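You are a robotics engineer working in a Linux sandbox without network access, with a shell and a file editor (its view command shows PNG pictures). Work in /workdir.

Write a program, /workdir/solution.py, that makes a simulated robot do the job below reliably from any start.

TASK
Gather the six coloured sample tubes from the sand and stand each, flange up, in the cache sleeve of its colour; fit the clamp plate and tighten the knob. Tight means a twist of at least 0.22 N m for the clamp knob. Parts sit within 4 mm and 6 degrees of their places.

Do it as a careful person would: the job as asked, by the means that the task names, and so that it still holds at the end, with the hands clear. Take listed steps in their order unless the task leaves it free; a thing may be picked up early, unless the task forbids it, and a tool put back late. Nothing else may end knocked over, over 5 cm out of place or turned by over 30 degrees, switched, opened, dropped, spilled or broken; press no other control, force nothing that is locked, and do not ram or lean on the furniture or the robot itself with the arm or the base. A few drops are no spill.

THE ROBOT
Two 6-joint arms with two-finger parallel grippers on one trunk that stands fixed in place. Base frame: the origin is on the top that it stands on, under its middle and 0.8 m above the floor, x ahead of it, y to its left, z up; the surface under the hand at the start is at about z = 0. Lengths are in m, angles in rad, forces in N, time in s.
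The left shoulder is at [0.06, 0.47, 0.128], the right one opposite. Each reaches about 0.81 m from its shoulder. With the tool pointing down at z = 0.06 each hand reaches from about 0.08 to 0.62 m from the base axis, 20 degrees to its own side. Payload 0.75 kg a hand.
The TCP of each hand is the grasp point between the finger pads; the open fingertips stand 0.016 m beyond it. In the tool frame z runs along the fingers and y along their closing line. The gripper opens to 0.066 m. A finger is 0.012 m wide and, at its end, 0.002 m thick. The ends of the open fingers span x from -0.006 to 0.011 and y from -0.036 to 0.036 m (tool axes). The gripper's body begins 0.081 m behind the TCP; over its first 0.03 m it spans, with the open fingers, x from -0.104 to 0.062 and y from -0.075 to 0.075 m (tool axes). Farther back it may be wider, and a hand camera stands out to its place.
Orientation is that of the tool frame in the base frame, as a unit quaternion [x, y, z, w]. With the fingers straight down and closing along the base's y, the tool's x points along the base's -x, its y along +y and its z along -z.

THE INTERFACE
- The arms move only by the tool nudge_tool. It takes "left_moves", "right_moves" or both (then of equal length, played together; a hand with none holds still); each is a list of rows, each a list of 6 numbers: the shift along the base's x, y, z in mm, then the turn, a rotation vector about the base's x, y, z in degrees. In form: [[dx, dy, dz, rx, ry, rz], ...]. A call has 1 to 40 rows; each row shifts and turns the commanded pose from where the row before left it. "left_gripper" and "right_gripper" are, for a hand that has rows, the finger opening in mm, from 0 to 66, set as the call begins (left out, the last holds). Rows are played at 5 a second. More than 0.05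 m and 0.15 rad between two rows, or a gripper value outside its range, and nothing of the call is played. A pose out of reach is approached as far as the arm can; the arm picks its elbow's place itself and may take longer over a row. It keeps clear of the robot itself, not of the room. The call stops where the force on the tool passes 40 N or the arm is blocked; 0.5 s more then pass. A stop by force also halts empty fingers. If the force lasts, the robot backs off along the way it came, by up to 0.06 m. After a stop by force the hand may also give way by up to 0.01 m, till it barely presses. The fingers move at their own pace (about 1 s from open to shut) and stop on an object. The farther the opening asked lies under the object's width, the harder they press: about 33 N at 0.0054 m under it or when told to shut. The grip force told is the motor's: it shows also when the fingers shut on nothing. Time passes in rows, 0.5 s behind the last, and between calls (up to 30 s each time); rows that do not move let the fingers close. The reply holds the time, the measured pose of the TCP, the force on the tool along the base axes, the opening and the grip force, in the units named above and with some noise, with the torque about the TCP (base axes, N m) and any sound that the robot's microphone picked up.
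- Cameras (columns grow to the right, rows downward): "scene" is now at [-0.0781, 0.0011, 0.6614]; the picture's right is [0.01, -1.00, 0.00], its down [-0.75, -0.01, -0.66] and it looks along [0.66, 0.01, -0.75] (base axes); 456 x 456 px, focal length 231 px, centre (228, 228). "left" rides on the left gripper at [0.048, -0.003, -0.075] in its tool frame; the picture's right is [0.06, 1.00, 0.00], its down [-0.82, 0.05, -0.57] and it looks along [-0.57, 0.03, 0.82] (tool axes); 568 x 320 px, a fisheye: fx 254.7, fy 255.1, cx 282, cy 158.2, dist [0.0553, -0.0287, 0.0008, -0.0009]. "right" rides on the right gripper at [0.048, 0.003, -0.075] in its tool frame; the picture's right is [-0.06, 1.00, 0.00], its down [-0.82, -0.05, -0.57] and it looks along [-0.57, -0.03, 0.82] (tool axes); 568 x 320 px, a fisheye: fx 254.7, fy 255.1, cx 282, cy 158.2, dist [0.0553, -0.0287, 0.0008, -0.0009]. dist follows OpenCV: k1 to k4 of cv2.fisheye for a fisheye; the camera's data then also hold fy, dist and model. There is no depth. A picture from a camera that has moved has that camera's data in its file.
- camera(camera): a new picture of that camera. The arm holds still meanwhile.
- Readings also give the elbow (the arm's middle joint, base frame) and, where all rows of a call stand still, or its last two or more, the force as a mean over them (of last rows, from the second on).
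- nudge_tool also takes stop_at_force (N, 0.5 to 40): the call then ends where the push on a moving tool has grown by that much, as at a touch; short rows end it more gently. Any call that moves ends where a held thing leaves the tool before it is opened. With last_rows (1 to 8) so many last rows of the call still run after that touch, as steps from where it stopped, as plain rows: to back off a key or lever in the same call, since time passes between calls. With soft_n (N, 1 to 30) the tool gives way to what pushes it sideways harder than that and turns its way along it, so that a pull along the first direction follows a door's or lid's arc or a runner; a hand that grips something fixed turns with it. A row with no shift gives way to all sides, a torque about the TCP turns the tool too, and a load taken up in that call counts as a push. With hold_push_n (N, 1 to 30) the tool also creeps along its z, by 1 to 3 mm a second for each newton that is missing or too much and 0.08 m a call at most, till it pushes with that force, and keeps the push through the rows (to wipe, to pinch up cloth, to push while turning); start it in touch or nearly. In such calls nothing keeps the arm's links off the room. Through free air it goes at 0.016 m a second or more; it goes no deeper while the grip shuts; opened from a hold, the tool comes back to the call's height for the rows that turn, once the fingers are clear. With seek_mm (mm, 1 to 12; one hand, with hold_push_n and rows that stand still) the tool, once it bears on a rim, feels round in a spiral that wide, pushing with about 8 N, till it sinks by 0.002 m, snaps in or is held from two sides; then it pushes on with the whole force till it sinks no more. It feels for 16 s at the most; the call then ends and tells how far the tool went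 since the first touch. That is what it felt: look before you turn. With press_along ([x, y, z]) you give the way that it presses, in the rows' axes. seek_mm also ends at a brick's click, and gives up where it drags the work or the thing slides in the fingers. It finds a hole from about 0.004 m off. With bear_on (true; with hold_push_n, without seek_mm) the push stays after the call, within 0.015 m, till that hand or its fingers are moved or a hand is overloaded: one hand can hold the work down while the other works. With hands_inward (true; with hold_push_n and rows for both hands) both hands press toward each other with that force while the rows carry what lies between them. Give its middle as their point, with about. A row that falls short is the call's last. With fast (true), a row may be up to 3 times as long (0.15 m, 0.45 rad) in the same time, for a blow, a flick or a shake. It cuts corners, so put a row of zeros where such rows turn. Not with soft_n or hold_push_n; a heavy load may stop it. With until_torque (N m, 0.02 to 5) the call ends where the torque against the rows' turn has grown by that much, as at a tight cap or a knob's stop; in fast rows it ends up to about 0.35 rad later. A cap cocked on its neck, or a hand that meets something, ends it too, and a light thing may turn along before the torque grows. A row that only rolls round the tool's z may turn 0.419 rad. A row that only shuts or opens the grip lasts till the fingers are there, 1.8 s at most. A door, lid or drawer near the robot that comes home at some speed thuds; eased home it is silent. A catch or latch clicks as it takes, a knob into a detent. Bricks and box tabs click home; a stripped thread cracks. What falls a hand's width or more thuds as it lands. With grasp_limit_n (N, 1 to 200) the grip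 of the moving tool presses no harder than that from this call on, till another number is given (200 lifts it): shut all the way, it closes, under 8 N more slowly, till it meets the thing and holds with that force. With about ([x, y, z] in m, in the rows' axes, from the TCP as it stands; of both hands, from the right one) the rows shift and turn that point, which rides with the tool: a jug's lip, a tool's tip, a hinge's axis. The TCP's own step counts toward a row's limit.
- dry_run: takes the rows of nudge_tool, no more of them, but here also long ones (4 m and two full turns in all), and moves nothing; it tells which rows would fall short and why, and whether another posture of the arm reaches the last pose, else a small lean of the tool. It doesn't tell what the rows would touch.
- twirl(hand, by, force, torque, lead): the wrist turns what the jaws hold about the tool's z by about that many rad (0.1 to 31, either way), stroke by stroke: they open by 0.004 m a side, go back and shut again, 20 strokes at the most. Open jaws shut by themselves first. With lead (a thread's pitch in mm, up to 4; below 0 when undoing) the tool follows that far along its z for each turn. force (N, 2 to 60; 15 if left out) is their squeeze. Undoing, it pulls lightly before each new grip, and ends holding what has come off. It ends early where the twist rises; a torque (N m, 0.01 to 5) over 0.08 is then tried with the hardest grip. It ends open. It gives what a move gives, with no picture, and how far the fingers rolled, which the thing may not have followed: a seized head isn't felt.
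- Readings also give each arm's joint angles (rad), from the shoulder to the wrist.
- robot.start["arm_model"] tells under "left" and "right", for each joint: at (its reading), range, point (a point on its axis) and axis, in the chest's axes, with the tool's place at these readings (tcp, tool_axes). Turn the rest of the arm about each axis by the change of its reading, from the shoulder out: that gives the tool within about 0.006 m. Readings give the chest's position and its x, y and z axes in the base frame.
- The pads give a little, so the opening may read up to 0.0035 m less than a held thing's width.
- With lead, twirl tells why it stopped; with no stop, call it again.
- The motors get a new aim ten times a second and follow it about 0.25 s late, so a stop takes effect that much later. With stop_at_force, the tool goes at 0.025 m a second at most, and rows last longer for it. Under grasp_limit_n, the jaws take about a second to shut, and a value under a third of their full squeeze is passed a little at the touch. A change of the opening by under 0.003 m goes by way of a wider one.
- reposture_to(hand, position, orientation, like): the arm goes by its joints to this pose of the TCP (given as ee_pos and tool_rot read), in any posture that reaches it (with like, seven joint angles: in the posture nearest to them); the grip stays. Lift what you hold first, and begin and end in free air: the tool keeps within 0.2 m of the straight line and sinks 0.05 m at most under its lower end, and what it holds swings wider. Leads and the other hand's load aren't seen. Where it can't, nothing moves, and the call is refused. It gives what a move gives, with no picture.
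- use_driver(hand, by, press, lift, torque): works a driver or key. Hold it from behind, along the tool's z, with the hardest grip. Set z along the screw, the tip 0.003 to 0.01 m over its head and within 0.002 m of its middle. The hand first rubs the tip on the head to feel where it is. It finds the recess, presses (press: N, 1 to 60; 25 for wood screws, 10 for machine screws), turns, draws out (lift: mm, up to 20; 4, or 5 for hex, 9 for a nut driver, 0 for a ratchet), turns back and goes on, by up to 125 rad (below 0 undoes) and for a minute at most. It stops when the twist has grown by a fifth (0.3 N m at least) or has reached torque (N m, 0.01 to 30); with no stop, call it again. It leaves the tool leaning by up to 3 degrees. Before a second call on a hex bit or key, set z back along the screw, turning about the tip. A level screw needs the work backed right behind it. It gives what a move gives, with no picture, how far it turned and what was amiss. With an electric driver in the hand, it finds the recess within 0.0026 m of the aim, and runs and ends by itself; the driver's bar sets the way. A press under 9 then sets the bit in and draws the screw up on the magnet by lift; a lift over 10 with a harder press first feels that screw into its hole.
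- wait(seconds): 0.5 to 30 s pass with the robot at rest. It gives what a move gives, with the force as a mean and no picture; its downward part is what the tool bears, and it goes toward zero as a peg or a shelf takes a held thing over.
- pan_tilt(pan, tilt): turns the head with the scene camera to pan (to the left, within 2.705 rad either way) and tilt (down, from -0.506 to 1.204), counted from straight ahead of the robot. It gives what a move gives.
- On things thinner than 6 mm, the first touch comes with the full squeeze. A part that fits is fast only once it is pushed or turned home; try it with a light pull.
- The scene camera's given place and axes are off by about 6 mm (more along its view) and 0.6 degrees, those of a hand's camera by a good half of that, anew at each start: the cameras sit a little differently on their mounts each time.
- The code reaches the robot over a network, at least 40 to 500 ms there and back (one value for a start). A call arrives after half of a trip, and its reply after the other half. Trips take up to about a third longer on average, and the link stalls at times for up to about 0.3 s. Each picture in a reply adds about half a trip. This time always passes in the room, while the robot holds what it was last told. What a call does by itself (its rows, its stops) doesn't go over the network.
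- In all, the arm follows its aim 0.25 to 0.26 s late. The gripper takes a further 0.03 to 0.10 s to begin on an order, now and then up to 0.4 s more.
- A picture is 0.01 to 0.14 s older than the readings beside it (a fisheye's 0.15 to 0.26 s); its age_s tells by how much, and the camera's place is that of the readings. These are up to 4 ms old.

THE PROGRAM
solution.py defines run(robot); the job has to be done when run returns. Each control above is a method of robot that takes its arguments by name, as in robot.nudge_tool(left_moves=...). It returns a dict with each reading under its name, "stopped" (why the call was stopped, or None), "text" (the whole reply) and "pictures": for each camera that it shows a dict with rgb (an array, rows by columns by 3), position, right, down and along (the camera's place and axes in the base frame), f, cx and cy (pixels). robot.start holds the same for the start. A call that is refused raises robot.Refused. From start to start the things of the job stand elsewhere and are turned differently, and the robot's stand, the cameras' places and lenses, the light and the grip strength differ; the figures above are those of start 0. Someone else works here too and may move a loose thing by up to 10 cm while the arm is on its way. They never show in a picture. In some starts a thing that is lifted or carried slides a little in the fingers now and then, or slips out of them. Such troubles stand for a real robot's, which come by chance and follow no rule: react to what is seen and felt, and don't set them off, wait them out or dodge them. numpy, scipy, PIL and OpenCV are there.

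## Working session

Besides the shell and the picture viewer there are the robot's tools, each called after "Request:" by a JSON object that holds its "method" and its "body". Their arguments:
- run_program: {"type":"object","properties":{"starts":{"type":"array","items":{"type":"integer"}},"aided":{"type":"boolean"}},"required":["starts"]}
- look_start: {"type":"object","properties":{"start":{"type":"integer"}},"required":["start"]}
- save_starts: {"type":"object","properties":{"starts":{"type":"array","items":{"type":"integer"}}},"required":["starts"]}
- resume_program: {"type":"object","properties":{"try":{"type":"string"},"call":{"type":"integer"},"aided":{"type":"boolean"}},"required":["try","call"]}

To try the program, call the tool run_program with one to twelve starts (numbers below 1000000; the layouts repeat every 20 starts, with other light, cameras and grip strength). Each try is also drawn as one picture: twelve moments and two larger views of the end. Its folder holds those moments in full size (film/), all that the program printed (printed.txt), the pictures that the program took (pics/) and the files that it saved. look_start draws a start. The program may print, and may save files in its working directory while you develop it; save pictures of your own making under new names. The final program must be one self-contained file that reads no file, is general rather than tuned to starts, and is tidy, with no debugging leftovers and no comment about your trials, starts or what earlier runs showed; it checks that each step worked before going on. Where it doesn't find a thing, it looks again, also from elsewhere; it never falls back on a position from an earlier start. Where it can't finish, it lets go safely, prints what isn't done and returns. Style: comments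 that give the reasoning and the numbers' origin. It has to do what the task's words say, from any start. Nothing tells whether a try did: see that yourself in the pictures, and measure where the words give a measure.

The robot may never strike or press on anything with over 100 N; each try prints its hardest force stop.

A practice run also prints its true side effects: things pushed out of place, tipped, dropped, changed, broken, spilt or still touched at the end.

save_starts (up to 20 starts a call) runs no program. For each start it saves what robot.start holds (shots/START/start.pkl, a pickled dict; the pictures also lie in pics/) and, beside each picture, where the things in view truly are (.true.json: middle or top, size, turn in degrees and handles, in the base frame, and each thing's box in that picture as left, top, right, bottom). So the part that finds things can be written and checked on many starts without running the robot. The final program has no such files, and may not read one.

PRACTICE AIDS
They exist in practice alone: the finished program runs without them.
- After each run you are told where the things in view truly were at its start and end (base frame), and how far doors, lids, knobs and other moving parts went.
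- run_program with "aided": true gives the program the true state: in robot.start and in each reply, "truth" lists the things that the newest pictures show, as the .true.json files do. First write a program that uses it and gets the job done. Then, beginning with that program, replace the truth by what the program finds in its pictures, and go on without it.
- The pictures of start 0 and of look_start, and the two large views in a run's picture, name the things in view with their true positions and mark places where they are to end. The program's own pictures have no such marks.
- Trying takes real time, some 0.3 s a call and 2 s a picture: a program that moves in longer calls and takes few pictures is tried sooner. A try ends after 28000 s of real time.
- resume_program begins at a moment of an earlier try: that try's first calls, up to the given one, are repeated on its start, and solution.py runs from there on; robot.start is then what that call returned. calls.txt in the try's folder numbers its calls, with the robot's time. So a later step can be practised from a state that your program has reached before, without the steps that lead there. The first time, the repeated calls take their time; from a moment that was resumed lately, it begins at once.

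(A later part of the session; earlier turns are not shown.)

```bash
cd /workdir && cat src/e_cell.py src/f_sight.py
```

```text
# ---------------------------------------------------------------- what stands where, and the ways round it

MARGIN = 22 * MM  # kept clear on the way: friction and cut corners take the hand up to 10 mm off its path


class Cell:
    """The two arms with what is known of the things round them."""

    def __init__(self, robot):
        self.link = Link(robot)
        self.arms = [Arm(self.link, hand) for hand in SIDE]
        self.cache = None
        self.things = {}  # poses of the things that no hand holds
        self.done = set()  # the things that are in their places
        self.random = np.random.default_rng(0)

    def other(self, arm):
        return self.arms[1 - self.arms.index(arm)]

    def bodies(self, without=None):
        """Shapes and poses of all that is known, the cache first."""
        held = {arm.load: arm.tool @ arm.grip for arm in self.arms if arm.load}
        return [(CACHE, self.cache)] + [(SHAPES[n], T) for n, T in {**self.things, **held}.items() if n != without]

    def obstacles(self, without=()):
        """Balls of the cache and of the things that no hand holds."""
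        if self.cache is None:
            return np.zeros((0, 4))
        fixed = {"foot": FOOT_BALLS, "post": POST_BALLS, **{c + " sleeve": b for c, b in SLEEVE_BALLS.items()}}
        return np.vstack([moved(self.cache, b) for n, b in fixed.items() if n not in without]
                         + [moved(T, BALLS[n]) for n, T in self.things.items() if n not in without])

    @staticmethod
    def balls_of(arm, q=None):
        q = arm.q if q is None else q
        load = [moved(tool_at(arm.hand, q) @ arm.grip, BALLS[arm.load])] if arm.load else []
        return np.vstack([arm_balls(arm.hand, q, arm.width)] + load)

    @staticmethod
    def room(hand, q, opening, balls, load=None, sand=0.0):
        """Least gap between an arm, with the balls of its load, and the obstacles, the sand and the bounds."""
        T, elbow, wrist = forward(hand, q)
        near = balls[np.linalg.norm(balls[:, :3] - apply(T, -0.09 * UP), axis=1) - balls[:, 3] < 0.22]
        gaps, points = [gap(beads(wrist, elbow, 0.04), balls)], []
        for hull, place in gripper(T, opening):
            gaps.append((hull.distance(apply(inverse(place), near[:, :3])) - near[:, 3]).min(initial=0.08))
            points.append(np.c_[apply(place, hull.corners), np.zeros(len(hull.corners))])
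        if load is not None:
            points.append(moved(T, load))
            gaps.append(gap(points[-1], balls))
        x, y, z, r = np.vstack(points).T
        # The head's mast stands behind the hands, and gear up to 0.25 m high beyond the shoulders.
        bounds = np.minimum(np.hypot(x, y) - 0.09, np.maximum(0.5 - np.abs(y), z - 0.25))
        return min(*gaps, (np.minimum(z - sand, bounds) - r).min())

    def route(self, arm, goal, balls, opening):
        """Corners of a clear way in joint space (two random trees grown toward each other), or None."""
        load = moved(arm.grip, BALLS[arm.load]) if arm.load else None
        ends = np.array([arm.q, goal])
        spare = np.array([self.room(arm.hand, q, opening, balls, load) for q in ends])

        def length(a, b):
            return np.linalg.norm((b - a) * LEVER, axis=-1)

        def reach(a, b):
            """The last clear point from a toward b. Close to tight ends, less than the margin has to do."""
            part, last = 0.0, a
            while True:
                q = a + min(part, 1) * (b - a)
                need = min(MARGIN, (spare - 3 * MM + 0.12 * length(ends, q)).min())
                room = self.room(arm.hand, q, opening, balls, load)
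                if room < need:
                    return last
                if part >= 1:
                    return b
                part, last = part + max(8 * MM, 0.7 * (room - need)) / (length(a, b) + 1e-9), q

        def grow(tree, target):
            near = min(tree, key=lambda branch: length(branch[-1], target))
            tree.append(near + [reach(near[-1], target)])
            return tree[-1][-1]

        trees, target = ([[ends[0]]], [[goal]]), goal
        for round_ in range(300):
            one, two = trees[::1 if round_ % 2 == 0 else -1]
            tip = grow(one, target)
            if grow(two, tip) is tip:
                break
            scatter = self.random.normal(size=6) * (0.03 + 0.002 * round_) / LEVER
            target = np.clip(ends[0] + self.random.random() * (goal - ends[0]) + scatter, LOW, HIGH)
        else:
            return None
        path = trees[0][-1] + trees[1][-1][-2::-1]
        for _ in range(30):  # cut corners between random points of the way
            if len(path) > 2:
                i, j = sorted(self.random.choice(len(path) - 1, 2, replace=False))
                a, b = (path[k] + self.random.choice([0, 1, self.random.random()]) * (path[k + 1] - path[k]) for k in (i, j))
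                if reach(a, b) is b:
                    path = path[:i + 1] + [a, b] + path[j + 1:]
                    path = path[:1] + [q for p, q in zip(path, path[1:]) if length(p, q) > 1e-6]
        return path[1:] or [goal]

    def travel(self, arm, goal, opening=None, later=()):
        """Take an arm through free air to the angles goal. The other arm makes way, also for the angles later."""
        other, width = self.other(arm), max(arm.width, opening or 0)
        arm.sync()
        if not other.load and any(gap(self.balls_of(arm, q), self.balls_of(other)) < 0.03 for q in (goal, *later)):
            self.park(other)
        for last in (False, True):
            # The robot keeps its arms apart by a margin of its own, which must not cut a move short.
            path = self.route(arm, goal, np.vstack([self.obstacles(), self.balls_of(other) + (0, 0, 0, 0.01)]), width)
            if path is not None:
                break
            if last or other.load:
                raise Trouble(f"no clear way for the {arm.hand} arm")
            self.park(other)
        stopped = arm.follow(path, 0.8 if arm.load else 1.0, opening=opening)
        if stopped or np.abs((arm.q - goal) * LEVER).max() > 0.03:
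            arm.aim = None
            raise Trouble(f"the {arm.hand} arm did not get there: {stopped}")

    def park(self, arm):
        """Rest the hand high on its own side, out of the other's way and of the head camera's view."""
        side = SIDE[arm.hand]
        goal = solve(arm.hand, aimed(-side * 40 * DEG, 90 * DEG, (0.25, side * 0.33, 0.3)))
        if np.abs(arm.q - goal).max() > 0.1:
            arm.sync()
            path = self.route(arm, goal, np.vstack([self.obstacles(), self.balls_of(self.other(arm))]), arm.width)
            if path is None or arm.follow(path):
                raise Trouble(f"the {arm.hand} arm cannot get clear")


# ---------------------------------------------------------------- looking

GOOD = 0.52  # share of an outline that finds its edge; a shape in the wrong place or way round gets under half
FAIR = 0.35  # the same for a thing that is known to be about there, and may lie in the hand's shadow
# Standard deviations of the calibration's unknowns, after the task's figures: the joints' zero errors
# (the roll has most of the 2 to 6 degrees), the camera's mount (3 mm, 0.35 degrees), the cache's pose.
ARM_SPREAD = np.r_[np.array([1, 1, 1, 1.5, 1.5, 6]) * DEG, [3 * MM] * 3, [0.35 * DEG] * 3]
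CACHE_SPREAD = np.array([0.03, 0.03, 0.5 * MM, 0.1 * DEG, 0.1 * DEG, 0.1])
# Where plate and knob are stowed on the cache's foot.
STOWED = {"plate": shift(0, 0.1675, 0.044), "knob": shift(-0.082, 0.087, 0.030)}


def landmarks(name, T):
    """Points of a thing that a camera should see."""
    if name in COLOURS:
        return apply(T, np.outer(np.linspace(0, TUBE_LENGTH, 9), UP))
    radius, top = (0.07, 4 * MM) if name == "plate" else (0.02, KNOB_HEIGHT)
    return apply(T, [radius * heading(a) + top * UP for a in np.arange(8) * 45 * DEG])


class Sight(Cell):
    def __init__(self, robot):
        super().__init__(robot)
        self.head = told_pose(self.link.reply["pictures"]["scene"])
        self.last_seen = {}  # where the things that are lost were last
        self.sightings = []  # per picture of the cache: arm, its readings, the camera in the cache's frame, weight

    def pieces(self, arm, q):
        """What may stand in the view of an arm's camera: its own fingers and the other gripper."""
        other = self.other(arm)
        return gripper(tool_at(arm.hand, q), OPEN)[:2] + gripper(other.tool, other.width)

    def picture(self, arm):
        data = self.link.call("camera", camera=arm.hand)["pictures"][arm.hand]
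        other = self.other(arm)
        return Picture(data, arm.tool @ arm.mount, gripper(arm.tool, arm.width)[:2] + gripper(other.tool, other.width))

    def overview(self):
        """The head camera's picture, with the empty hands out of the way."""
        for arm in self.arms:
            if not arm.load:
                self.park(arm)
        data = self.link.call("camera", camera="scene")["pictures"]["scene"]
        return Picture(data, self.head, [p for arm in self.arms for p in gripper(arm.tool, arm.width)])

    def vantages(self, arm, points, balls, clear, ranges, pitches, rolls=(0,), bodies=()):
        """Postures that aim the camera at the points: (share of them seen, angles, camera pose)."""
        middle, found = points.mean(0), []
        bearing = math.atan2(*(middle - shoulder(arm.hand))[1::-1])
        # The fingers leave free the picture's middle and, more widely, the part beyond their tips.
        for far, pitch, swing, roll, rise in itertools.product(ranges, pitches, range(-60, 61, 15), rolls, (0, 20)):
            T = aimed(bearing + swing * DEG, pitch * DEG) @ spin(roll * DEG)
            camera = T @ arm.mount
            T[:3, 3] = middle - apply(camera, far * np.array([0, -math.sin(rise * DEG), math.cos(rise * DEG)]))
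            q = solve(arm.hand, T, -0.05)
            if q is not None and self.room(arm.hand, q, OPEN, balls) > clear:
                view = View(arm.lens, T @ arm.mount, self.pieces(arm, q))
                found.append((view.sees(points, bodies).mean(), q, view.camera))
        return found

    def calibrate(self):
        """Find the cache, and the arms' errors from six different looks at it with each hand."""
        picture = self.overview()
        guess = spot_cache(picture)
        if guess is None:
            raise Trouble("the cache is not in view")
        self.cache = fit_thing(picture, CACHE, guess, [0.01, 0.01, 1e-5, 1e-5, 1e-5, 0.1], reaches=(4, 3, 2)).bodies[0][1]
        for arm in self.arms:
            points = apply(self.cache, [at + z * UP for at in SLEEVES.values() for z in (0.04, 0.14, 0.14)] + [0.22 * UP])
            # Until they are found, keep off all that may lie on the sand, and 45 mm off the cache.
            options = [q for seen, q, _ in self.vantages(arm, points, self.obstacles(), 0.045, (0.22, 0.3), (35, 55, 75, 95),
                                                         (-50, 0, 50))
                       if seen > 0.85 and self.room(arm.hand, q, OPEN, np.zeros((0, 4))) > 0.079
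                       and tool_at(arm.hand, q)[2, 3] > 0.15]
            taken = []
            while len(taken) < 6:
                if not options:
                    raise Trouble(f"the {arm.hand} camera does not find the cache")
                apart = [min(np.linalg.norm(q - p) for p in taken or [arm.q]) for q in options]
                q = options.pop(np.argmax(apart) if taken else np.argmin(apart))
                self.travel(arm, q, OPEN)
                if self.sight_cache(arm, self.picture(arm), first=not taken):
                    taken.append(q)
            self.park(arm)
        self.head = fit_camera(picture, self.head, [(CACHE, self.cache)], (6 * MM, 0.6 * DEG), (6, 4, 3, 2)).camera

    def sight_cache(self, arm, picture, first=False):
        """Add a picture of the cache to the calibration; returns whether the cache was found in it."""
        bodies, camera, fits = self.bodies(), picture.camera, []
        for roll in (0, -7, 7) if first else (0,):
            picture.look_from(camera @ inverse(arm.mount) @ spin(roll * DEG) @ arm.mount)
            swing_onto(picture, bodies[:1])
            fits.append(fit_camera(picture, picture.camera, bodies, (0.015, 4 * DEG)))
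        fit = max(fits, key=lambda f: f.share[0])
        fit = fit_camera(picture, fit.camera, bodies, (0.015, 4 * DEG), (4, 3))
        if fit.share[0] < GOOD or fit.found[0] < 100:
            return False
        # Constant errors describe an arm to about 0.5 mm and 0.1 degrees only.
        weight = np.linalg.cholesky(np.linalg.inv(fit.covariance + np.diag(np.repeat([0.5 * MM, 0.1 * DEG], 3) ** 2))).T
        self.sightings.append((arm, arm.q - arm.zero, inverse(self.cache) @ fit.camera, weight))
        level = shift(*self.cache[:2, 3]) @ spin(math.atan2(self.cache[1, 0], self.cache[0, 0]))
        spread = np.r_[ARM_SPREAD, ARM_SPREAD, CACHE_SPREAD]

        def errors(x):
            own = dict(zip(self.arms, (x * spread)[:24].reshape(2, 12)))
            cache, rows = level @ small((x * spread)[24:]), [x]
            for a, angles, seen, w in self.sightings:
                off = inverse(cache @ seen) @ tool_at(a.hand, angles + own[a][:6]) @ a.told_mount @ small(own[a][6:])
                rows.append(w @ np.r_[off[:3, 3], rotvec(off[:3, :3])])
            return np.concatenate(rows)

        x = least_squares(errors, np.zeros(30), loss="soft_l1", f_scale=2.5).x * spread
        for a, own in zip(self.arms, x[:24].reshape(2, 12)):
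            a.zero, a.mount = own[:6], a.told_mount @ small(own[6:])
        self.cache = level @ small(x[24:])
        return True

    def guesses(self, picture, name, count):
        """Rough poses at which a picture may show a loose thing."""
        others = self.bodies(name)
        if name in COLOURS:
            return spot_tube(Plan(picture, 18 * MM, others), name, count)
        paint, radius, top = ("yellow", 0.075, 4 * MM) if name == "plate" else ("dark", 0.02, 15 * MM)
        return [self.cache @ STOWED[name]] + [shift(at[0], at[1], z) for z in (0, FLOOR) for at in
                                              spot_disc(Plan(picture, z + top, others), paint, radius, count)]

    def confirm(self, picture, name, guesses, least=GOOD):
        """Fit a loose thing from each guess; the best fit becomes its pose if it is a good one."""
        others, shape, fits = self.bodies(name), SHAPES[name], []
        for guess in guesses:
            if picture.sees(landmarks(name, guess), others).mean() > 0.4:
                fits.append(fit_thing(picture, shape, guess, [0.01, 0.01, 1 * MM, 0.01, 0.01, 0.08 if name in COLOURS else 1e-5],
                                      others, (8, 5, 3, 3)))
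        fit = max(fits, key=lambda f: f.share[0], default=None)
        if fit is None or fit.share[0] < least or fit.found[0] < 30:
            return False
        T = fit.bodies[0][1]
        self.things[name] = frame(T[:3, 2], -UP if lean(T) > 0.5 else heading(0), T[:3, 3])
        return True

    def look_at(self, points, without=None):
        """A picture of points near the sand from the free hand that sees them best, or None."""
        options = []
        for arm in self.arms:
            if not arm.load:
                balls = np.vstack([self.obstacles(), self.balls_of(self.other(arm))]) if self.other(arm).load else self.obstacles()
                for seen, q, camera in self.vantages(arm, points, balls, 0.035, (0.24, 0.3, 0.38), (70, 90, 110), (-60, 0, 60),
                                                     self.bodies(without)):
                    way = points.mean(0) - camera[:3, 3]
                    if tool_at(arm.hand, q)[2, 3] > 0.11:
                        score = 2 * seen - 2 * np.linalg.norm(way) - 0.5 * unit(way)[2] - 0.15 * np.linalg.norm((q - arm.q) * LEVER)
                        options.append((score, arm, q))
        if not options:
            return None
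        _, arm, q = max(options, key=lambda o: o[0])
        self.travel(arm, q, OPEN)
        return self.picture(arm)

    def hints(self, name, overview):
        """Places to look for a thing at: where it was last, where the head camera suggests, then all over."""
        if name in self.last_seen:
            yield self.last_seen.pop(name)
        hints = self.guesses(overview or self.overview(), name, 3)[::2 if name in COLOURS else 1]
        yield from sorted(hints, key=lambda T: np.linalg.norm(T[:2, 3] - self.cache[:2, 3]) > 0.5)[:3]
        yield from (lying(x, y, 0) for y in (0.15, -0.15, 0.3, -0.3, 0) for x in (0.3, 0.5))

    def locate(self, name, overview=None):
        """Find a loose thing in a close picture."""
        for T in self.hints(name, overview):
            picture = self.look_at(landmarks(name, T), name)
            if picture and self.confirm(picture, name, self.guesses(picture, name, 2)):
                return
        raise Trouble(f"the {name} was not found")

    def lose(self, name, T):
        """Forget a thing's pose; it is to be looked for near T."""
        self.things.pop(name, None)
        self.last_seen[name] = T
```

```bash
cd /workdir && cat src/g_hands.py src/h_tubes.py src/i_clamp.py src/k_job.py
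```

```text
# ---------------------------------------------------------------- taking, watching and letting go

BACK, LIFT = 60 * MM, 60 * MM  # the straight stretches before and after a grasp
WIDTHS = {**{c: 27 * MM for c in COLOURS}, "plate": 30 * MM, "knob": 40 * MM}  # across the part that is gripped


def in_jaws(grip):
    """The pose of a round thing in the tool frame, its x axis toward the fingertips."""
    return frame(grip[:3, 2], UP, grip[:3, 3])


class Hands(Sight):
    def merit(self, arm, poses, opening, balls):
        """1 and a little more for tool poses with 12 mm of room and 0.15 rad of range to spare, 0 for none."""
        angles = [solve(arm.hand, T) for T in poses]
        if any(q is None for q in angles):
            return 0.0
        # Fingertips come within 9 mm of the sand by design, so the sand counts as lying deeper.
        room = min(self.room(arm.hand, q, opening, balls, sand=-10 * MM) for q in angles) / (12 * MM)
        spare = min(leeway(q) for q in angles) / 0.15
        return max(0.0, min(room, spare, 1) * (1 + 0.05 * min(room, 2) + 0.05 * min(spare, 3)))

    def grasp_merit(self, arm, name, T, balls):
        """Merit of a grasp at the tool pose T, and the opening to go there with."""
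        poses = [T, T @ shift(z=-BACK), shift(z=LIFT) @ T]
        return max((share * self.merit(arm, poses, WIDTHS[name] + more, balls), WIDTHS[name] + more)
                   for more, share in ((18 * MM, 1), (12 * MM, 0.8)))

    def around(self, name):
        """Obstacles to a grasp. The fingertips pass close over the cache's foot by design where a thing rests on it."""
        return self.obstacles([name, "foot"] if self.things[name][2, 3] > FLOOR - 5 * MM else [name])

    def holds(self, arm, name):
        # The pads give by up to 3.5 mm, and a tube that slides off its collar is 20 mm thick.
        return -0.011 < arm.width - WIDTHS[name] < 0.004

    def aim_at(self, arm, name, hold):
        """Look again at a thing, which may have been moved: tool pose and opening for the grasp."""
        picture, before = self.picture(arm), self.things[name]
        if not self.confirm(picture, name, [before] + self.guesses(picture, name, 1), FAIR):
            self.lose(name, before)
            raise Trouble(f"the {name} is no longer where it was")
        if np.linalg.norm(landmarks(name, self.things[name]) - landmarks(name, before), axis=1).max() > 15 * MM:
            self.lose(name, self.things[name])
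            raise Trouble(f"the {name} has been moved")
        T = self.things[name] @ hold
        merit, opening = self.grasp_merit(arm, name, T, self.around(name))
        if not merit:
            raise Trouble(f"no room to grasp the {name}")
        return T, opening

    def take(self, arm, name, hold):
        """Pick a thing up with the tool at the pose hold in its frame."""
        start = solve(arm.hand, self.things[name] @ hold @ shift(z=-BACK), 0.1)
        self.travel(arm, start, OPEN)
        try:
            for back in (0.035, 0):
                T, opening = self.aim_at(arm, name, hold)
                if arm.glide(T @ shift(z=-back), 0.3, opening=opening) or arm.settle(T @ shift(z=-back), 2 * MM, tries=2) > 6 * MM:
                    raise Trouble(f"the hand was held up on its way to the {name}")
            arm.jaws(0)
            if not self.holds(arm, name):
                arm.jaws(opening)
                self.lose(name, self.things[name])
                raise Trouble(f"the jaws missed the {name}")
        except Trouble:
            arm.glide(tool_at(arm.hand, start), free=False)
            raise
        # Closing, the jaws bring the thing's axis into their middle plane.
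        grip = inverse(arm.tool) @ self.things.pop(name)
        grip[1, 2:] = 0
        arm.load, arm.grip = name, in_jaws(grip)
        arm.glide(shift(z=LIFT) @ T, 0.35)
        self.watch(arm, arm)

    def check_load(self, arm):
        if not self.holds(arm, arm.load):
            raise Trouble(f"the {arm.load} slipped out of the fingers")

    def station(self, arm, points, postures):
        """Bring the other hand's camera to watch points, clear of the postures that arm is going to take."""
        watcher, options = self.other(arm), []
        balls = np.vstack([self.obstacles()] + [self.balls_of(arm, q) + (0, 0, 0, 0.015) for q in (arm.q, *postures)])
        for seen, q, camera in self.vantages(watcher, points, balls, 0.025, (0.19, 0.24, 0.3), (25, 40, 55, 70), (0,)):
            way = points.mean(0) - camera[:3, 3]
            # A thing can slide only across the jaws' closing line, which shows best when looking along that line.
            score = 3 * seen + 0.7 * abs(unit(way) @ arm.tool[:3, 1]) - 3 * np.linalg.norm(way)
            options.append((score - 0.2 * np.linalg.norm((q - watcher.q) * LEVER), q, camera))
        if not options:
            raise Trouble("no place to watch from")
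        options = sorted(options, key=lambda o: -o[0])[:25]
        bodies = self.bodies(arm.load)
        best = max(options, key=lambda o: o[0] + 2 * View(watcher.lens, o[2], []).sees(points, bodies, 0.025).mean())
        self.travel(watcher, best[1], OPEN)

    def watch(self, arm, watcher):
        """Measure with watcher's camera how arm's load sits in the jaws, against the cache where that shows too."""
        self.check_load(arm)
        picture = self.picture(watcher)
        camera, tool, shape = picture.camera, arm.tool, SHAPES[arm.load]
        cache, *rest = self.bodies(arm.load)
        # The calibrated arms are good to 1.5 mm and 0.3 degrees; in the jaws' plane the load is freer.
        spread = np.r_[[1.5 * MM] * 3, [0.3 * DEG] * 3, 8 * MM, 1.5 * MM, 8 * MM, 0.7 * DEG, 6 * DEG, 0.7 * DEG]

        # It may have slid along its axis or swung about the pads, too far for the fit to find from the old grip.
        slid = best_covering(picture, shape, [tool @ pose(turn((0, swing * DEG, 0))) @ arm.grip @ shift(z=slide * MM)
                                              for swing in (0, -4, 4, -9, 9, -15, 15, -22, 22, -30, 30, -40, 40, -55, 55, -75, 75)
                                              for slide in (0, -7, 7, -15, 15, -25, 25)])
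        fit = max((Fit(picture, lambda x: (camera @ small(x[:6]), [cache, (shape, tool @ small(x[6:]) @ grip), *rest]), spread, 2)
                   for grip in (arm.grip, inverse(tool) @ slid)), key=lambda f: f.found[1])
        seen = fit.share[1] > FAIR and fit.found[1] > 30
        if seen:
            arm.grip = in_jaws(inverse(tool) @ fit.bodies[1][1])
        return seen

    def release(self, arm, T):
        """Let go of the load, which then rests at T, and draw the hand off by the roomiest way."""
        name, arm.load = arm.load, None
        self.things[name] = T
        tool, balls, options = arm.tool, self.obstacles(), []
        back = -tool[:3, 2]
        for opening, way in itertools.product((OPEN, arm.width + 0.028, arm.width + 0.02), (back, back * (1, 1, 0), UP)):
            path = line(arm.hand, tool, shift(*BACK * unit(way)) @ tool) if np.linalg.norm(way) > 0.3 else None
            if path:
                opening = min(opening, OPEN)
                rooms = [min(self.room(arm.hand, q, opening, balls, sand=-0.01), 0.02) for q in path]
                options.append((min(rooms) + 0.5 * np.mean(rooms) + 0.5 * rooms[-1], opening, path))
        if not options:
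            raise Trouble(f"the hand cannot draw off from the {name}")
        _, opening, path = max(options, key=lambda o: o[0])
        arm.jaws(opening)
        arm.follow(path, 0.4)


# ---------------------------------------------------------------- the tubes

def tube_hold(tilt, side):
    """Tool pose in a lying tube's frame, leaning toward the flange by tilt, with the camera on either side.

    The pads span both collars, 148 mm from the tip. The fingertips stay 9 mm over the sand, where they
    pass over the crumbs, which are up to 8 mm high.
    """
    T = frame(heading(0, tilt), side * heading(0, tilt + 90 * DEG), 148 * MM * UP) @ shift(x=-2.5 * MM)
    lowest = apply(lying(0, 0, 0) @ T, [(-6 * MM, 0, 16 * MM), (11 * MM, 0, 16 * MM)])[:, 2].min()
    return T @ shift(z=(lowest - 9 * MM) / math.cos(tilt))


# The more the tool leans, the less of the pads is on the tube, so the less that hold is worth.
TUBE_HOLDS = [tube_hold(tilt * DEG, side) for tilt in (0, 12, 24, 36) for side in (1, -1)]
WORTH = np.repeat([1, 1, 0.9, 0.75], 2)
RELAY = 0.45  # laying a tube down to grasp it anew is worth as much as a cramped grasp
HOVER = MOUTH + 25 * MM
YAWS = np.arange(-180, 180, 10) * DEG


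class Tubes(Hands):
    def __init__(self, robot):
        super().__init__(robot)
        self.ways = {}
        self.beds = []  # middles and yaws of the places where the tubes lay at first
        self.sand = None  # the sand is known to reach this far toward the robot

    def seat(self, colour, z=FLOOR, yaw=0.0):
        return self.cache @ shift(*SLEEVES[colour][:2], z) @ spin(yaw)

    def stroke(self, colour, yaw, hold):
        """Tool poses on the way down into a sleeve."""
        return [self.seat(colour, z, yaw) @ hold for z in (FLOOR, (FLOOR + HOVER) / 2, HOVER)]

    def list_ways(self):
        """All ways to stand each tube in, with their merit beside the bare cache and beside each other tube."""
        bare = self.obstacles(COLOURS)
        for colour in COLOURS:
            self.ways[colour] = []
            for arm, k, yaw in itertools.product(self.arms, range(len(TUBE_HOLDS)), YAWS):
                poses = self.stroke(colour, yaw, TUBE_HOLDS[k])
                merit = WORTH[k] * self.merit(arm, poses, 46 * MM, bare)
                if merit:
                    beside = {c: self.merit(arm, poses[:2], 46 * MM, moved(self.seat(c), TUBE_BALLS[-32:]))
                              for c in COLOURS if c != colour}
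                    self.ways[colour].append((arm, k, yaw, merit, beside))

    def open_ways(self, colour, done):
        """Merit and yaw of the best way into a sleeve for each arm and hold, with the tubes done standing."""
        best = {}
        for arm, k, yaw, merit, beside in self.ways[colour]:
            best[arm, k] = max(best.get((arm, k), (0, 0)), (min([merit] + [beside[c] for c in done]), yaw))
        return {key: way for key, way in best.items() if way[0]}

    def best_grasp(self, colour, T, ways, balls):
        """Merit, arm and hold of the best grasp on a tube lying at T among those that ways rates."""
        return max(((min(self.grasp_merit(arm, colour, T @ TUBE_HOLDS[k], balls)[0], way[0]) + 0.01 * way[0], arm, k)
                    for (arm, k), way in ways.items()), key=lambda o: o[0], default=(0, None, None))

    def next_tube(self):
        """The first tube of the best order: a standing tube may bar a sleeve, and a lying one a grasp."""
        loose = frozenset(COLOURS) - self.done
        fixed = self.obstacles(loose)

        @functools.cache
        def grasp(colour, arm, k, other, lies):
            balls = fixed if other == colour else moved(self.things[other] if lies else self.seat(other), TUBE_BALLS)
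            return self.grasp_merit(arm, colour, self.things[colour] @ TUBE_HOLDS[k], balls)[0]

        @functools.cache
        def order(left):
            options = []
            for colour in sorted(left):
                ways = self.open_ways(colour, set(COLOURS) - left)
                merit = max((min(way, max(RELAY * way, min(grasp(colour, *key, c, c in left) for c in loose)))
                             for key, (way, _) in ways.items()), default=0)
                options.append((math.log(merit + 1e-3) + order(left - {colour})[0], colour))
            return max(options, default=(0, None))

        return order(loose)[1]

    def lay_spot(self, colour, holds):
        """Where on the free sand to lay a tube so that it can be taken to its sleeve: (spot, arm, hold).

        holds lists the (merit, arm, tool pose in the tube's frame) with which it may be laid down.
        """
        balls, ways, options = self.obstacles([colour]), self.open_ways(colour, self.done), []
        ways = {key: way for key, way in ways.items() if way[0] > 0.7 * max(w[0] for w in ways.values())}
        # Where a tube has lain there are no crumbs, which are hard to see, so those places are worth twice as much.
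        spots = [(2, lying(x, y, yaw + flip)) for x, y, yaw in self.beds for flip in (0, math.pi)]
        spots += [(1, lying(*at)) for at in itertools.product(self.sand + np.arange(0.02, 0.2, 0.04),
                                                              np.arange(-0.3, 0.31, 0.05), YAWS[::3])]
        for worth, spot in spots:
            tube = moved(spot, TUBE_BALLS)
            free = gap(tube, balls) if (tube[:, 0] - tube[:, 3]).min() > self.sand else 0
            if free > 0.02:
                onward = self.best_grasp(colour, spot, ways, balls)[0]
                for merit, arm, hold in holds if onward > RELAY else ():
                    merit = min(merit, onward, self.grasp_merit(arm, colour, spot @ hold, balls)[0])
                    options.append((worth * merit * (1 + 3 * min(free, 0.06)), spot, arm, hold))
        best = max(options, key=lambda o: o[0], default=(0,))
        if not best[0]:
            raise Trouble(f"no place to lay the {colour} tube down")
        return best[1:]

    def lay(self, arm, spot):
        """Lay the load down at spot; a look has to find it there."""
        name = arm.load
        self.travel(arm, solve(arm.hand, shift(z=LIFT) @ spot @ inverse(arm.grip), 0.1))
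        self.watch(arm, arm)
        T = spot @ inverse(arm.grip)
        arm.glide(shift(z=0.02) @ T)
        arm.settle(shift(z=0.02) @ T, 2 * MM, tries=2)
        self.check_load(arm)
        arm.glide(shift(z=-1 * MM) @ T, 0.15, free=False)
        self.release(arm, spot)
        if not self.confirm(self.picture(arm), name, [spot], FAIR):
            self.lose(name, spot)

    def place_tube(self, colour):
        """One attempt to bring a tube from the sand into its sleeve, or to where that can be done from."""
        balls, T = self.obstacles([colour]), self.things[colour]
        ways = self.open_ways(colour, self.done)
        merit, arm, k = self.best_grasp(colour, T, ways, balls)
        if merit > RELAY * max((way[0] for way in ways.values()), default=1):
            self.take(arm, colour, TUBE_HOLDS[k])
            self.stand(arm, colour)
        else:
            holds = [(worth * self.grasp_merit(arm, colour, T @ hold, balls)[0], arm, hold)
                     for arm in self.arms for hold, worth in zip(TUBE_HOLDS, WORTH)]
            spot, arm, hold = self.lay_spot(colour, [h for h in holds if h[0]])
            self.take(arm, colour, hold)
            self.lay(arm, spot)

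    def stand(self, arm, colour):
        """Bring the tube in the jaws over its sleeve from the roomiest side, and lower it under the other hand's camera."""
        watcher, balls = self.other(arm), self.obstacles()
        points = apply(self.seat(colour, MOUTH), np.outer(np.linspace(-0.03, 0.17, 9), UP))

        def merit(yaw):
            return self.merit(arm, self.stroke(colour, yaw, inverse(arm.grip)), 46 * MM, balls)

        for _ in range(4):
            yaw = max(np.arange(-180, 180, 5) * DEG, key=merit)
            if merit(yaw) < 0.15:
                raise Trouble(f"the {colour} tube sits too badly in the jaws")
            postures = [solve(arm.hand, T) for T in self.stroke(colour, yaw, inverse(arm.grip))]
            self.travel(arm, postures[-1], later=postures)
            self.station(arm, points, postures)
            if self.watch(arm, watcher) and merit(yaw) > 0.15 and self.enter(arm, colour, yaw):
                break
        else:
            raise Trouble(f"the {colour} tube does not go into its sleeve")
        arm.glide(self.seat(colour, FLOOR - 1 * MM, yaw) @ inverse(arm.grip), 0.3, free=False)
        self.release(arm, self.seat(colour))
        if not self.stands(colour, self.picture(watcher)):
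            self.lose(colour, self.seat(colour))
            raise Trouble(f"the {colour} tube is not seen standing in its sleeve")
        self.done.add(colour)

    def enter(self, arm, colour, yaw):
        """Lower the tip 25 mm into the sleeve, whose bore leaves 1.5 mm all round; returns whether it is seen there."""
        above, inside = (self.seat(colour, MOUTH + z, yaw) @ inverse(arm.grip) for z in (8 * MM, -25 * MM))
        arm.glide(above, 0.3)
        arm.settle(above, 1.5 * MM, apply(arm.grip, [(0, 0, 0), (0.02, 0, 0.08), (0, 0.02, 0.08)]))
        self.check_load(arm)
        arm.glide(inside, 0.15, free=False)
        self.watch(arm, self.other(arm))
        tip = (inverse(self.seat(colour, MOUTH)) @ arm.tool @ arm.grip)[:3, 3]
        if tip[2] < -12 * MM and np.hypot(*tip[:2]) < 8 * MM:
            return True
        arm.glide(shift(z=HOVER - MOUTH - tip[2]) @ arm.tool, 0.3, free=False)
        return False

    def stands(self, colour, picture):
        """Whether a picture shows a tube in its sleeve, within the task's 4 mm of the floor."""
        camera, (cache, *rest) = picture.camera, self.bodies(colour)
        fit = Fit(picture, lambda x: (camera @ small(x[:6]), [cache, (TUBES[colour], self.seat(colour) @ small(x[6:])), *rest]),
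                  np.r_[[1.5 * MM] * 3, [0.3 * DEG] * 3, 1 * MM, 1 * MM, 8 * MM, DEG, DEG, 1e-5], 2)
        return fit.share[1] > FAIR and fit.found[1] > 20 and abs(fit.x[8]) < 4 * MM


# ---------------------------------------------------------------- the plate and the knob

def side_hold(pitch, low):
    """Tool pose on an upright round thing, pointing along its x axis, with the fingers' lowest corner at low."""
    T = aimed(0, pitch)
    pad, corner = apply(T, [(2.5 * MM, 0, 9 * MM), (11 * MM, 0, 16 * MM)])
    return shift(-pad[0], 0, low - corner[2]) @ T


# The arms cannot point straight down over the post, so both parts are held from the side.
PITCHES = np.arange(35, 61, 5) * DEG
LOWEST = {"plate": 6.5 * MM, "knob": 6 * MM}  # the fingertips stay 3 to 4 mm over the disc, or over what the knob rests on
SEATS = {"plate": FLOOR + TUBE_LENGTH, "knob": FLOOR + TUBE_LENGTH + PLATE_HEIGHT}
OVER_STUD = STUD_TOP + 25 * MM


class Clamp(Tubes):
    def on_post(self, z, yaw=0.0):
        return self.cache @ shift(z=z) @ spin(yaw)

    def post_merit(self, arm, name, yaw, hold):
        poses = [self.on_post(z, yaw) @ hold for z in (SEATS[name], OVER_STUD)]
        return self.merit(arm, poses, WIDTHS[name] + 18 * MM, np.zeros((0, 4)))

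    def fetch(self, name):
        """Pick the plate or the knob up with the hand and hold that serve best both here and at the post."""
        balls, options = self.around(name), []
        for arm, pitch in itertools.product(self.arms, PITCHES):
            hold = side_hold(pitch, LOWEST[name])
            there = sorted(self.post_merit(arm, name, yaw, hold) for yaw in YAWS)
            merit, yaw = max((self.grasp_merit(arm, name, self.things[name] @ spin(yaw) @ hold, balls)[0], yaw) for yaw in YAWS)
            options.append((merit * sum(there[-3 if name == "plate" else 0:]), arm, spin(yaw) @ hold))
        merit, arm, hold = max(options, key=lambda o: o[0])
        if not merit:
            raise Trouble(f"no hand can take the {name} to the post")
        self.take(arm, name, hold)
        return arm

    def height(self, arm):
        """How high the load's underside is over the cache's origin."""
        return (inverse(self.cache) @ arm.tool @ arm.grip)[2, 3]

    def thread_on(self, arm, yaw):
        """Lower the load's hole onto the stud; returns whether the stud's rounded tip has gone in."""
        def tool(z, x=0.0, y=0.0):
            return shift(x, y) @ self.on_post(STUD_TOP + z, yaw) @ inverse(arm.grip)

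        self.travel(arm, solve(arm.hand, tool(OVER_STUD - STUD_TOP), 0.1))
        self.watch(arm, arm)
        arm.glide(tool(6 * MM), 0.3)
        arm.settle(tool(6 * MM), 1.5 * MM, apply(arm.grip, [(0, 0, 0), (0.015, 0, 0), (0, 0.015, 0)]), 4)
        self.check_load(arm)
        arm.glide(tool(-12 * MM), 0.15, free=False)


# ---------------------------------------------------------------- the whole job

class Job(Clamp):
    def survey(self):
        self.calibrate()
        overview = self.overview()
        for name in SHAPES:
            self.locate(name, overview)
        self.beds = [(*apply(T, TUBE_LENGTH / 2 * UP)[:2], math.atan2(T[1, 2], T[0, 2])) for T in map(self.things.get, COLOURS)]
        self.sand = min(landmarks(c, self.things[c])[:, 0].min() for c in COLOURS) - 0.03
        self.list_ways()

    def recover(self):
        """Get the hands empty and know again where everything is."""
        for arm in self.arms:
            name = arm.load
            if name and self.holds(arm, name):
                self.watch(arm, arm)
                self.lay(arm, self.lay_spot(name, [(1, arm, inverse(arm.grip))])[0])
            elif name:
                T = arm.tool @ arm.grip
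                self.lose(name, shift(z=-T[2, 3]) @ T)
                arm.load = None
        for name in SHAPES:
            if name not in self.things:
                self.locate(name)

    def work(self):
        troubles = 0
        while len(self.done) < len(COLOURS):
            try:
                self.recover()
                self.place_tube(self.next_tube())
            except Trouble as trouble:
                print("trouble:", trouble)
                troubles += 1
                if troubles > 12:
                    raise
```

```bash
cd /workdir && cat dev/debug.py dev/x2.py dev/x4.py dev/x5.py dev/s.sh dev/v1.py dev/dbg.py dev/m2.py dev/fake.py dev/t2.py dev/t4.py; ls runs
```

```text
# ======== DEV ONLY
import pickle, time as _time, os
np.set_printoptions(precision=4, suppress=True, linewidth=200)
LOG = []; EVENTS = []; NCALL = [0]; JOB = [None]
def P(*a):
    j = JOB[0]
    with open('dbg.txt', 'a') as f: print(f"[{NCALL[0]} {j.link.reply['clock'] if j else 0:.0f}s cpu{_time.process_time():.0f}]", *a, file=f)
def mm(v): return np.round(np.asarray(v) * 1000, 1)
TRUTH = {}
_call = Link.call
def call(self, name, **k):
    NCALL[0] += 1
    r = _call(self, name, **k)
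    for t in r.get('truth') or []: TRUTH[t['name']] = t
    LOG.append((name, k, {a: b for a, b in r.items() if a != 'pictures'}))
    if r.get('stopped'): P('STOPPED', name, r['stopped'], r['text'][:300])
    if 'sound' in r.get('text', '').lower() or 'short' in r.get('text', '').lower(): P('TEXT', [l for l in r['text'].split('\n') if 'sound' in l.lower() or 'short' in l.lower()])
    if name == 'camera': LASTPIC[0] = (NCALL[0], r['pictures'][k['camera']])
    return r
LASTPIC = [None]
Link.call = call
_follow = Arm.follow
def follow(self, path, *a, **k):
    q0 = self.q
    r = _follow(self, path, *a, **k)
    T = tool_at(self.hand, path[-1])
    P(' follow', self.hand, 'to', mm(T[:3, 3]).round(), 'd', ((path[-1] - q0) * 1000).round().astype(int), 'e', ((self.q - path[-1]) * 1000).round().astype(int), 'mm', mm(self.tool[:3, 3] - T[:3, 3]), 'w', mm(self.width), 'F', self.reading('ft_force'), 'sag', (self.sag*1000).round().astype(int))
    return r
Arm.follow = follow
def state(job):
    return dict(cache=job.cache, things=dict(job.things), head=job.head, extra={k: v for k, v in job.__dict__.items() if k in ('done', 'sand', 'beds', 'last_seen')},
                sightings=[(job.arms.index(s[0]),) + tuple(s[1:]) for s in job.sightings],
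                arms=[{k: v for k, v in a.__dict__.items() if k not in ('link', 'lens')} for a in job.arms])
def restore(job, s):
    job.cache, job.things, job.head = s['cache'], dict(s['things']), s['head']; job.__dict__.update(s['extra'])
    job.sightings = [(job.arms[x[0]],) + tuple(x[1:]) for x in s['sightings']]
    for a, d in zip(job.arms, s['arms']): a.__dict__.update(d)
def checkpoint(job, tag=''):
    pickle.dump(state(job), open(f'state_{NCALL[0]}.pkl', 'wb')); P('checkpoint', NCALL[0], tag)
def _wrap_pic(fn):
    def w(self, *a):
        p = fn(self, *a); n, data = LASTPIC[0]
        pickle.dump(dict(data=data, camera=p.camera, state=state(self), reply={k: v for k, v in self.link.reply.items() if k != 'pictures'}, truth=dict(TRUTH), arm=a[0].hand if a else None), open(f'pic_{n}.pkl', 'wb'))
        p.n = n
        return p
    return w
Sight.picture = _wrap_pic(Sight.picture); Sight.overview = _wrap_pic(Sight.overview)
def truth_err(name, T):
    t = TRUTH.get(name + ' sample tube') or TRUTH.get('clamp ' + name)
    if not t: return ''
    return f"truth off {mm(apply(T, (t['size'][2] / 2) * UP) - t['centre'])} tilt {t['tilt']} yaw {t['yaw']}"
_sc = Sight.sight_cache
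def sight_cache(self, arm, picture, **k):
    r = _sc(self, arm, picture, **k)
    P('sight_cache', arm.hand, r, 'zero', np.degrees(arm.zero).round(2), 'mount', mm((inverse(arm.told_mount) @ arm.mount)[:3, 3]), 'cache', mm(self.cache[:3, 3]), np.degrees(rotvec(self.cache[:3, :3])).round(2))
    if r:
        a, ang, seen, w = self.sightings[-1]; off = inverse(self.cache @ seen) @ arm.tool @ arm.mount
        P('   resid', mm(off[:3, 3]), np.degrees(rotvec(off[:3, :3])).round(2), 'whit', (w @ np.r_[off[:3, 3], rotvec(off[:3, :3])]).round(1))
    return r
Sight.sight_cache = sight_cache
_fit = Fit.__init__
FITS = []
def fit_init(self, *a, **k):
    _fit(self, *a, **k); FITS.append((np.round(self.share, 2).tolist(), np.round(self.found).tolist()))
Fit.__init__ = fit_init
_cf = Sight.confirm
def confirm(self, picture, name, *a):
    FITS.clear(); r = _cf(self, picture, name, *a)
    P('confirm', name, r, FITS, (mm(self.things[name][:3, 3]), truth_err(name, self.things[name])) if r else '')
    return r
Sight.confirm = confirm
def save_log(): pickle.dump(LOG, open('log.pkl', 'wb'))
import glob as _glob, traceback
def resumed(robot, cls, run, n, start):
    class R:
        def __getattr__(s, k): return getattr(robot, k)
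    r = R(); r.start = pickle.load(open(f'/workdir/shots/{start}/start.pkl', 'rb'))
    j = JOB[0] = cls(r); d = _glob.glob(f'/workdir/runs/{run}*')[0]
    if os.path.exists(f'{d}/state_{n}.pkl'): restore(j, pickle.load(open(f'{d}/state_{n}.pkl', 'rb')))
    else: restore(j, pickle.load(open(f'{d}/pic_{n}.pkl', 'rb'))['state'])
    NCALL[0] = n
    j.link.reply = robot.start
    if 'left_joint angles' not in robot.start: j.link.reply = pickle.load(open(f'{d}/pic_{n}.pkl', 'rb'))['reply']
    return j
_watch = Hands.watch
def watch(self, arm, *a, **k):
    FITS.clear(); g0 = arm.grip; T0 = arm.tool @ g0
    try: return _watch(self, arm, *a, **k)
    finally:
        if arm.load:
            d = arm.grip @ inverse(g0); T = arm.tool @ arm.grip
            P('watch', a[0].hand, arm.load, FITS, 'grip change', mm(d[:3, 3]), np.degrees(rotvec(d[:3, :3])).round(1), 'origin in cache', mm((inverse(self.cache) @ T)[:3, 3]), 'lean', round(lean(T) / DEG, 1), truth_err(arm.load, T))
Hands.watch = watch
def _trace(cls, name):
    fn = getattr(cls, name)
    def w(self, *a, **k):
        P('>>', name, [getattr(x, 'hand', x) for x in a if isinstance(x, (str, Arm, float, int))])
        return fn(self, *a, **k)
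    setattr(cls, name, w)
for _n in ('take', 'release', 'station'): _trace(Hands, _n)
for _n in ('stand', 'lay', 'place_tube'): _trace(Tubes, _n)
_jaws = Arm.jaws
def jaws(self, o):
    _jaws(self, o); P(' jaws', self.hand, mm(o), '->', mm(self.width), self.reading('grip_force'))
Arm.jaws = jaws

_stands = Tubes.stands
def stands(self, c, picture):
    FITS.clear(); r = _stands(self, c, picture); P('stands', c, r, FITS, truth_err(c, self.seat(c))); return r
Tubes.stands = stands
_rec = Job.recover
def recover(self):
    checkpoint(self, f'done {sorted(self.done)}'); return _rec(self)
Job.recover = recover
_Tinit = Trouble.__init__
def _ti(self, *a): _Tinit(self, *a); P('TROUBLE', *a)
Trouble.__init__ = _ti
def run(robot):
    j = JOB[0] = Job(robot)
    try:
        j.survey(); j.work(); checkpoint(j, 'end')
    finally: save_log()
def tr(name):
    t = TRUTH['clamp ' + name]; c = TRUTH.get('sample cache')
    return f"{name} {mm(t['centre'])} tilt {t['tilt']} yaw {t['yaw']}"
def run(robot):
    j = resumed(robot, Job, '013_start3', 236, 3)
    try:
        a = j.fetch('plate')
        yaw = max(YAWS, key=lambda y: j.post_merit(a, 'plate', y, inverse(a.grip)))
        j.thread_on(a, yaw); P(tr('plate'), mm(j.height(a)))
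        if j.height(a) > STUD_TOP - .005: return
        a.glide(j.on_post(SEATS['plate'] - .001, yaw) @ inverse(a.grip), .2, free=False); P(tr('plate'), mm(j.height(a)))
        j.release(a, j.on_post(SEATS['plate'])); j.done.add('plate'); j.picture(a); P(tr('plate'), TRUTH['clamp plate']); checkpoint(j, 'plate')
        a = j.fetch('knob'); checkpoint(j)
        yaws = [y for y in np.arange(-180, 180, 2) * DEG if j.post_merit(a, 'knob', y, inverse(a.grip)) > .6]
        j.thread_on(a, yaws[-1]); j.picture(a); P(tr('knob'), mm(j.height(a)), TRUTH['clamp knob'])
        hold = inverse(a.grip); z0 = j.height(a)
        for k in range(14):
            z = j.height(a) if k == 0 else z
            for y in yaws[-2::-16]:
                a.glide(j.on_post(z - .008 if k == 0 else z - .002, y) @ hold, .4, free=False); P('K', tr('knob'), mm(j.height(a)), a.reading('torque'))
            z = j.height(a)
            if k == 0:
                a.glide(j.on_post(z + .008, y) @ hold, .2, free=False); P('K pull', tr('knob'), mm(j.height(a))); j.picture(a)
                if j.height(a) > z + .004: return
                a.glide(j.on_post(z, y) @ hold, .2, free=False)
            a.jaws(.056); P('K open', tr('knob'))
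            a.follow([solve(a.hand, j.on_post(z, y) @ hold) for y in yaws[::5] + yaws[-1:]], 1)
            j.picture(a); a.jaws(0); P('K shut', tr('knob'))
    finally: save_log()
def tr(name='knob'):
    t = TRUTH['clamp ' + name]
    return f"{mm(t['centre'])} tilt {t['tilt']} yaw {t['yaw']}"
def run(robot):
    j = resumed(robot, Job, '016_start3', 267, 3)
    try:
        a = j.arms[0]; p = j.picture(a)
        f = fit_thing(p, KNOB, a.tool @ a.grip, [.005, .005, .003, .02, .02, 1e-5], j.bodies('knob'))
        a.grip = in_jaws(inverse(a.tool) @ f.bodies[0][1])
        hold = inverse(a.grip); yaw = -2 * DEG
        def tool(z, x=0, y=0, yaw=yaw): return shift(x, y) @ j.on_post(STUD_TOP + z, yaw) @ hold
        def say(*t): P('K', *t, tr(), 'est', mm((inverse(j.cache) @ a.tool @ a.grip)[:3, 3]), a.reading('ft_force'), a.reading('torque'))
        for n, (x, y) in enumerate([(.0045, 0), (-.002, .002), (.001, -.004), (.001, .003), (-.003, -.002), (.004, .003)]):
            a.glide(tool(.005, x, y), .3, free=False); a.sync(); a.settle(tool(.005, x, y), .001, apply(a.grip, [(0, 0, 0), (0.015, 0, 0), (0, 0.015, 0)]), 2)
            a.glide(tool(-.007, x, y), .15, free=False); say('down', n)
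            for k in range(5):
                if j.height(a) < STUD_TOP - .003: break
                a.follow([solve(a.hand, tool(-.007, x + .0015 * t * math.cos(t * 2 * math.pi), y + .0015 * t * math.sin(t * 2 * math.pi)), .1) for t in np.linspace(k, k + 1, 17)[1:]], .03, free=False); say(' spiral')
            a.glide(shift(z=.018) @ a.tool, .3, free=False)
        a.glide(tool(.005, .001), .3); a.settle(tool(.005, .001), .001, apply(a.grip, [(0, 0, 0), (0.015, 0, 0), (0, 0.015, 0)]), 4)
        a.glide(tool(-.008, .001), .15, free=False); say('down')
        for k in range(5):
            if j.height(a) < STUD_TOP - .003: break
            a.follow([solve(a.hand, tool(-.007, .0015 * t * math.cos(t * 2 * math.pi), .0015 * t * math.sin(t * 2 * math.pi)), .1) for t in np.linspace(k, k + 1, 17)[1:]], .03, free=False); say(' spiral')
        if j.height(a) > STUD_TOP - .003: return
        a.glide(tool(-.020), .15, free=False); say('press')
        def arc(z, y0, y1): return [solve(a.hand, tool(z, yaw=y * DEG), .1) for y in np.linspace(y0, y1, 12)]
        for k in range(40):
            z = j.height(a) - STUD_TOP
            if TRUTH['clamp knob']['centre'][2] < .2575: break
            a.follow(arc(z - (.005 if k == 0 else .001), -2, -96), .7, free=False); say('stroke', k)
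            a.jaws(.056); a.follow(arc(z, -96, -2), 1); j.picture(a); say(' back'); a.jaws(0); say(' shut')
        checkpoint(j, 'near')
    finally: save_log()
sed 's/grip change/gc/; s/origin in cache/o/; s/truth off/t/; s/ cpu[0-9]*//; s/  */ /g; s/ d \[[^]]*\] e \[[^]]*\]//; s/ sag .*//' /workdir/runs/$1*/dbg.txt | cut -c1-${2:-200}
exec(open('fake.py').read())
def loadpic(run,n,cls=None):
    d=pickle.load(open(f'/workdir/runs/{run}/pic_{n}.pkl','rb'));k=int(run.split('start')[1])
    j=(cls or Job)(FR(k if k<20 else 0));s=d['state']
    j.cache,j.things,j.head=s['cache'],dict(s['things']),s['head'];j.__dict__.update(s['extra'])
    for a,x in zip(j.arms,s['arms']): a.__dict__.update(x)
    j.link.reply=d['reply']
    if d['arm']:
        arm=[a for a in j.arms if a.hand==d['arm']][0];o=j.other(arm)
        p=Picture(d['data'],d['camera'],gripper(arm.tool,arm.width)[:2]+gripper(o.tool,o.width))
    else: arm=None;p=Picture(d['data'],d['camera'],[x for a in j.arms for x in gripper(a.tool,a.width)])
    return j,arm,p,d
import sys,pickle,glob,json,time
sys.path.insert(0,'/workdir/dev')
from mont import *
for _f in sorted(glob.glob('/workdir/src/[a-y]_*.py')): exec(compile(open(_f).read(),_f,'exec'))
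np.set_printoptions(precision=4,suppress=True,linewidth=200)
def overlay(pic,bodies,sc=3,count=None,flip=True,crop=True):
    im=cv2.resize((pic.rgb*255).astype(np.uint8),None,fx=sc,fy=sc,interpolation=cv2.INTER_CUBIC);U=[]
    for i in range(count or len(bodies)):
        E=Edges(pic,bodies,i,3);w=E.match(np.zeros(len(E.uv)),.8)[1]/E.weight;U.append(E.uv)
        for u,ww in zip(E.uv,w): cv2.circle(im,tuple(np.round((u+.5)*sc-.5).astype(int).tolist()),1,(0,255,255) if ww>.5 else (255,0,255),-1)
    U=np.vstack(U)
    if crop and len(U):
        a=np.maximum((U.min(0)-20)*sc,0).astype(int);b=((U.max(0)+20)*sc).astype(int);im=im[a[1]:b[1],a[0]:b[0]]
    return im[::-1,::-1] if flip and pic.lens.bend is not None else im
def truth_tube(t):
    a=math.radians(t['yaw']-90);b=math.radians(t['tilt'])
    return np.array(t['centre']),a
from mont import *
import re
fs=sorted(glob.glob(f'/workdir/runs/{sys.argv[1]}_*/pic_*.pkl'),key=lambda f:int(re.findall(r'pic_(\d+)',f)[0]))
num=lambda f:int(re.findall(r'pic_(\d+)',f)[0])
if len(sys.argv)>3: fs=[f for f in fs if num(f) in set(map(int,sys.argv[3].split(',')))] if ',' in sys.argv[3] else [f for f in fs if int(sys.argv[3].split('-')[0])<=num(f)<=int(sys.argv[3].split('-')[1])]
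D=[pickle.load(open(f,'rb')) for f in fs]
sc=float(sys.argv[2]) if len(sys.argv)>2 else 1
mont([d['data']['rgb'][::-1,::-1] if d['arm'] else d['data']['rgb'][100:420] for d in D],'/workdir/v/a.png',cols=max(1,int(3.01/sc)),sc=sc,labels=[(num(f),d['arm']) for f,d in zip(fs,D)])
exec(open('/workdir/dev/dbg.py').read())
class FR:
    Refused=ValueError
    def __init__(s,k): s.start=pickle.load(open(f'/workdir/shots/{k}/start.pkl','rb'))
def world(k,cls):
    j=cls(FR(k));tr={t['name']:t for t in json.load(open(f'/workdir/shots/{k}/pics/000_scene.true.json'))['things']}
    p=tr['clamp plate']['centre'];j.cache=shift(p[0],p[1]-.1675)
    for n in STOWED: j.things[n]=j.cache@STOWED[n]
    for c in COLOURS:
        m,yaw=truth_tube(tr[c+' sample tube']);j.things[c]=lying(m[0],m[1],yaw)
    j.sand=min(landmarks(c,j.things[c])[:,0].min() for c in COLOURS)-.03
    j.beds=[(*apply(T, TUBE_LENGTH / 2 * UP)[:2], math.atan2(T[1, 2], T[0, 2])) for T in map(j.things.get, COLOURS)]
    return j
exec(open('fake.py').read())
print(len(TUBE_BALLS),TUBE_BALLS[-32][2])
for k in (0,1,2):
    j=world(k,Tubes);t0=time.time();j.list_ways();print('layout',k,{c:len(w) for c,w in j.ways.items()},time.time()-t0)
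    while len(j.done)<6:
        t0=time.time();c=j.next_tube();ways=j.open_ways(c,j.done);balls=j.obstacles([c])
        m,arm,kk=j.best_grasp(c,j.things[c],ways,balls)
        print(' ',c,round(m,2),arm.hand,kk,np.round(np.array(ways[arm,kk])*[1,57.3],2),round(max(w[0] for w in ways.values()),2),round(time.time()-t0,1))
        if m<.45*max(w[0] for w in ways.values()):
            holds=[(j.grasp_merit(a,c,j.things[c]@h,balls)[0],a,h) for a in j.arms for h in TUBE_HOLDS]
            spot,a,h=j.lay_spot(c,[h for h in holds if h[0]]);j.things[c]=spot
            print('    relay',a.hand,apply(spot,.0975*UP),spot[:3,2],round(time.time()-t0,1));continue
        j.done.add(c);j.things[c]=j.seat(c)
exec(open('fake.py').read())
for k in (0,1,2):
    j=world(k,Job)
    for c in COLOURS: j.things[c]=j.seat(c)
    def take(arm,name,hold):
        T=j.things[name]@hold
        print(k,name,arm.hand,'az',round(math.atan2(T[1,2],T[0,2])/DEG),'pitch',round(-math.asin(T[2,2])/DEG),j.grasp_merit(arm,name,T,j.around(name)),[(round(y/DEG),round(float(j.post_merit(arm,name,y,spin(-math.atan2(T[1,2],T[0,2]))@hold)),2)) for y in YAWS if j.post_merit(arm,name,y,spin(-math.atan2(T[1,2],T[0,2]))@hold)])
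    j.take=take
    j.fetch('plate');j.things['plate']=j.on_post(.225);j.fetch('knob')
002_start1
003_start6
004_start6
005_start6
006_start6
007_start6
008_start6
009_start6
010_start6
011_start6
012_start7
012_start8
013_start10
013_start11
013_start3
013_start4
014_start3
015_start3
016_start3
017_start3
018_start3
```

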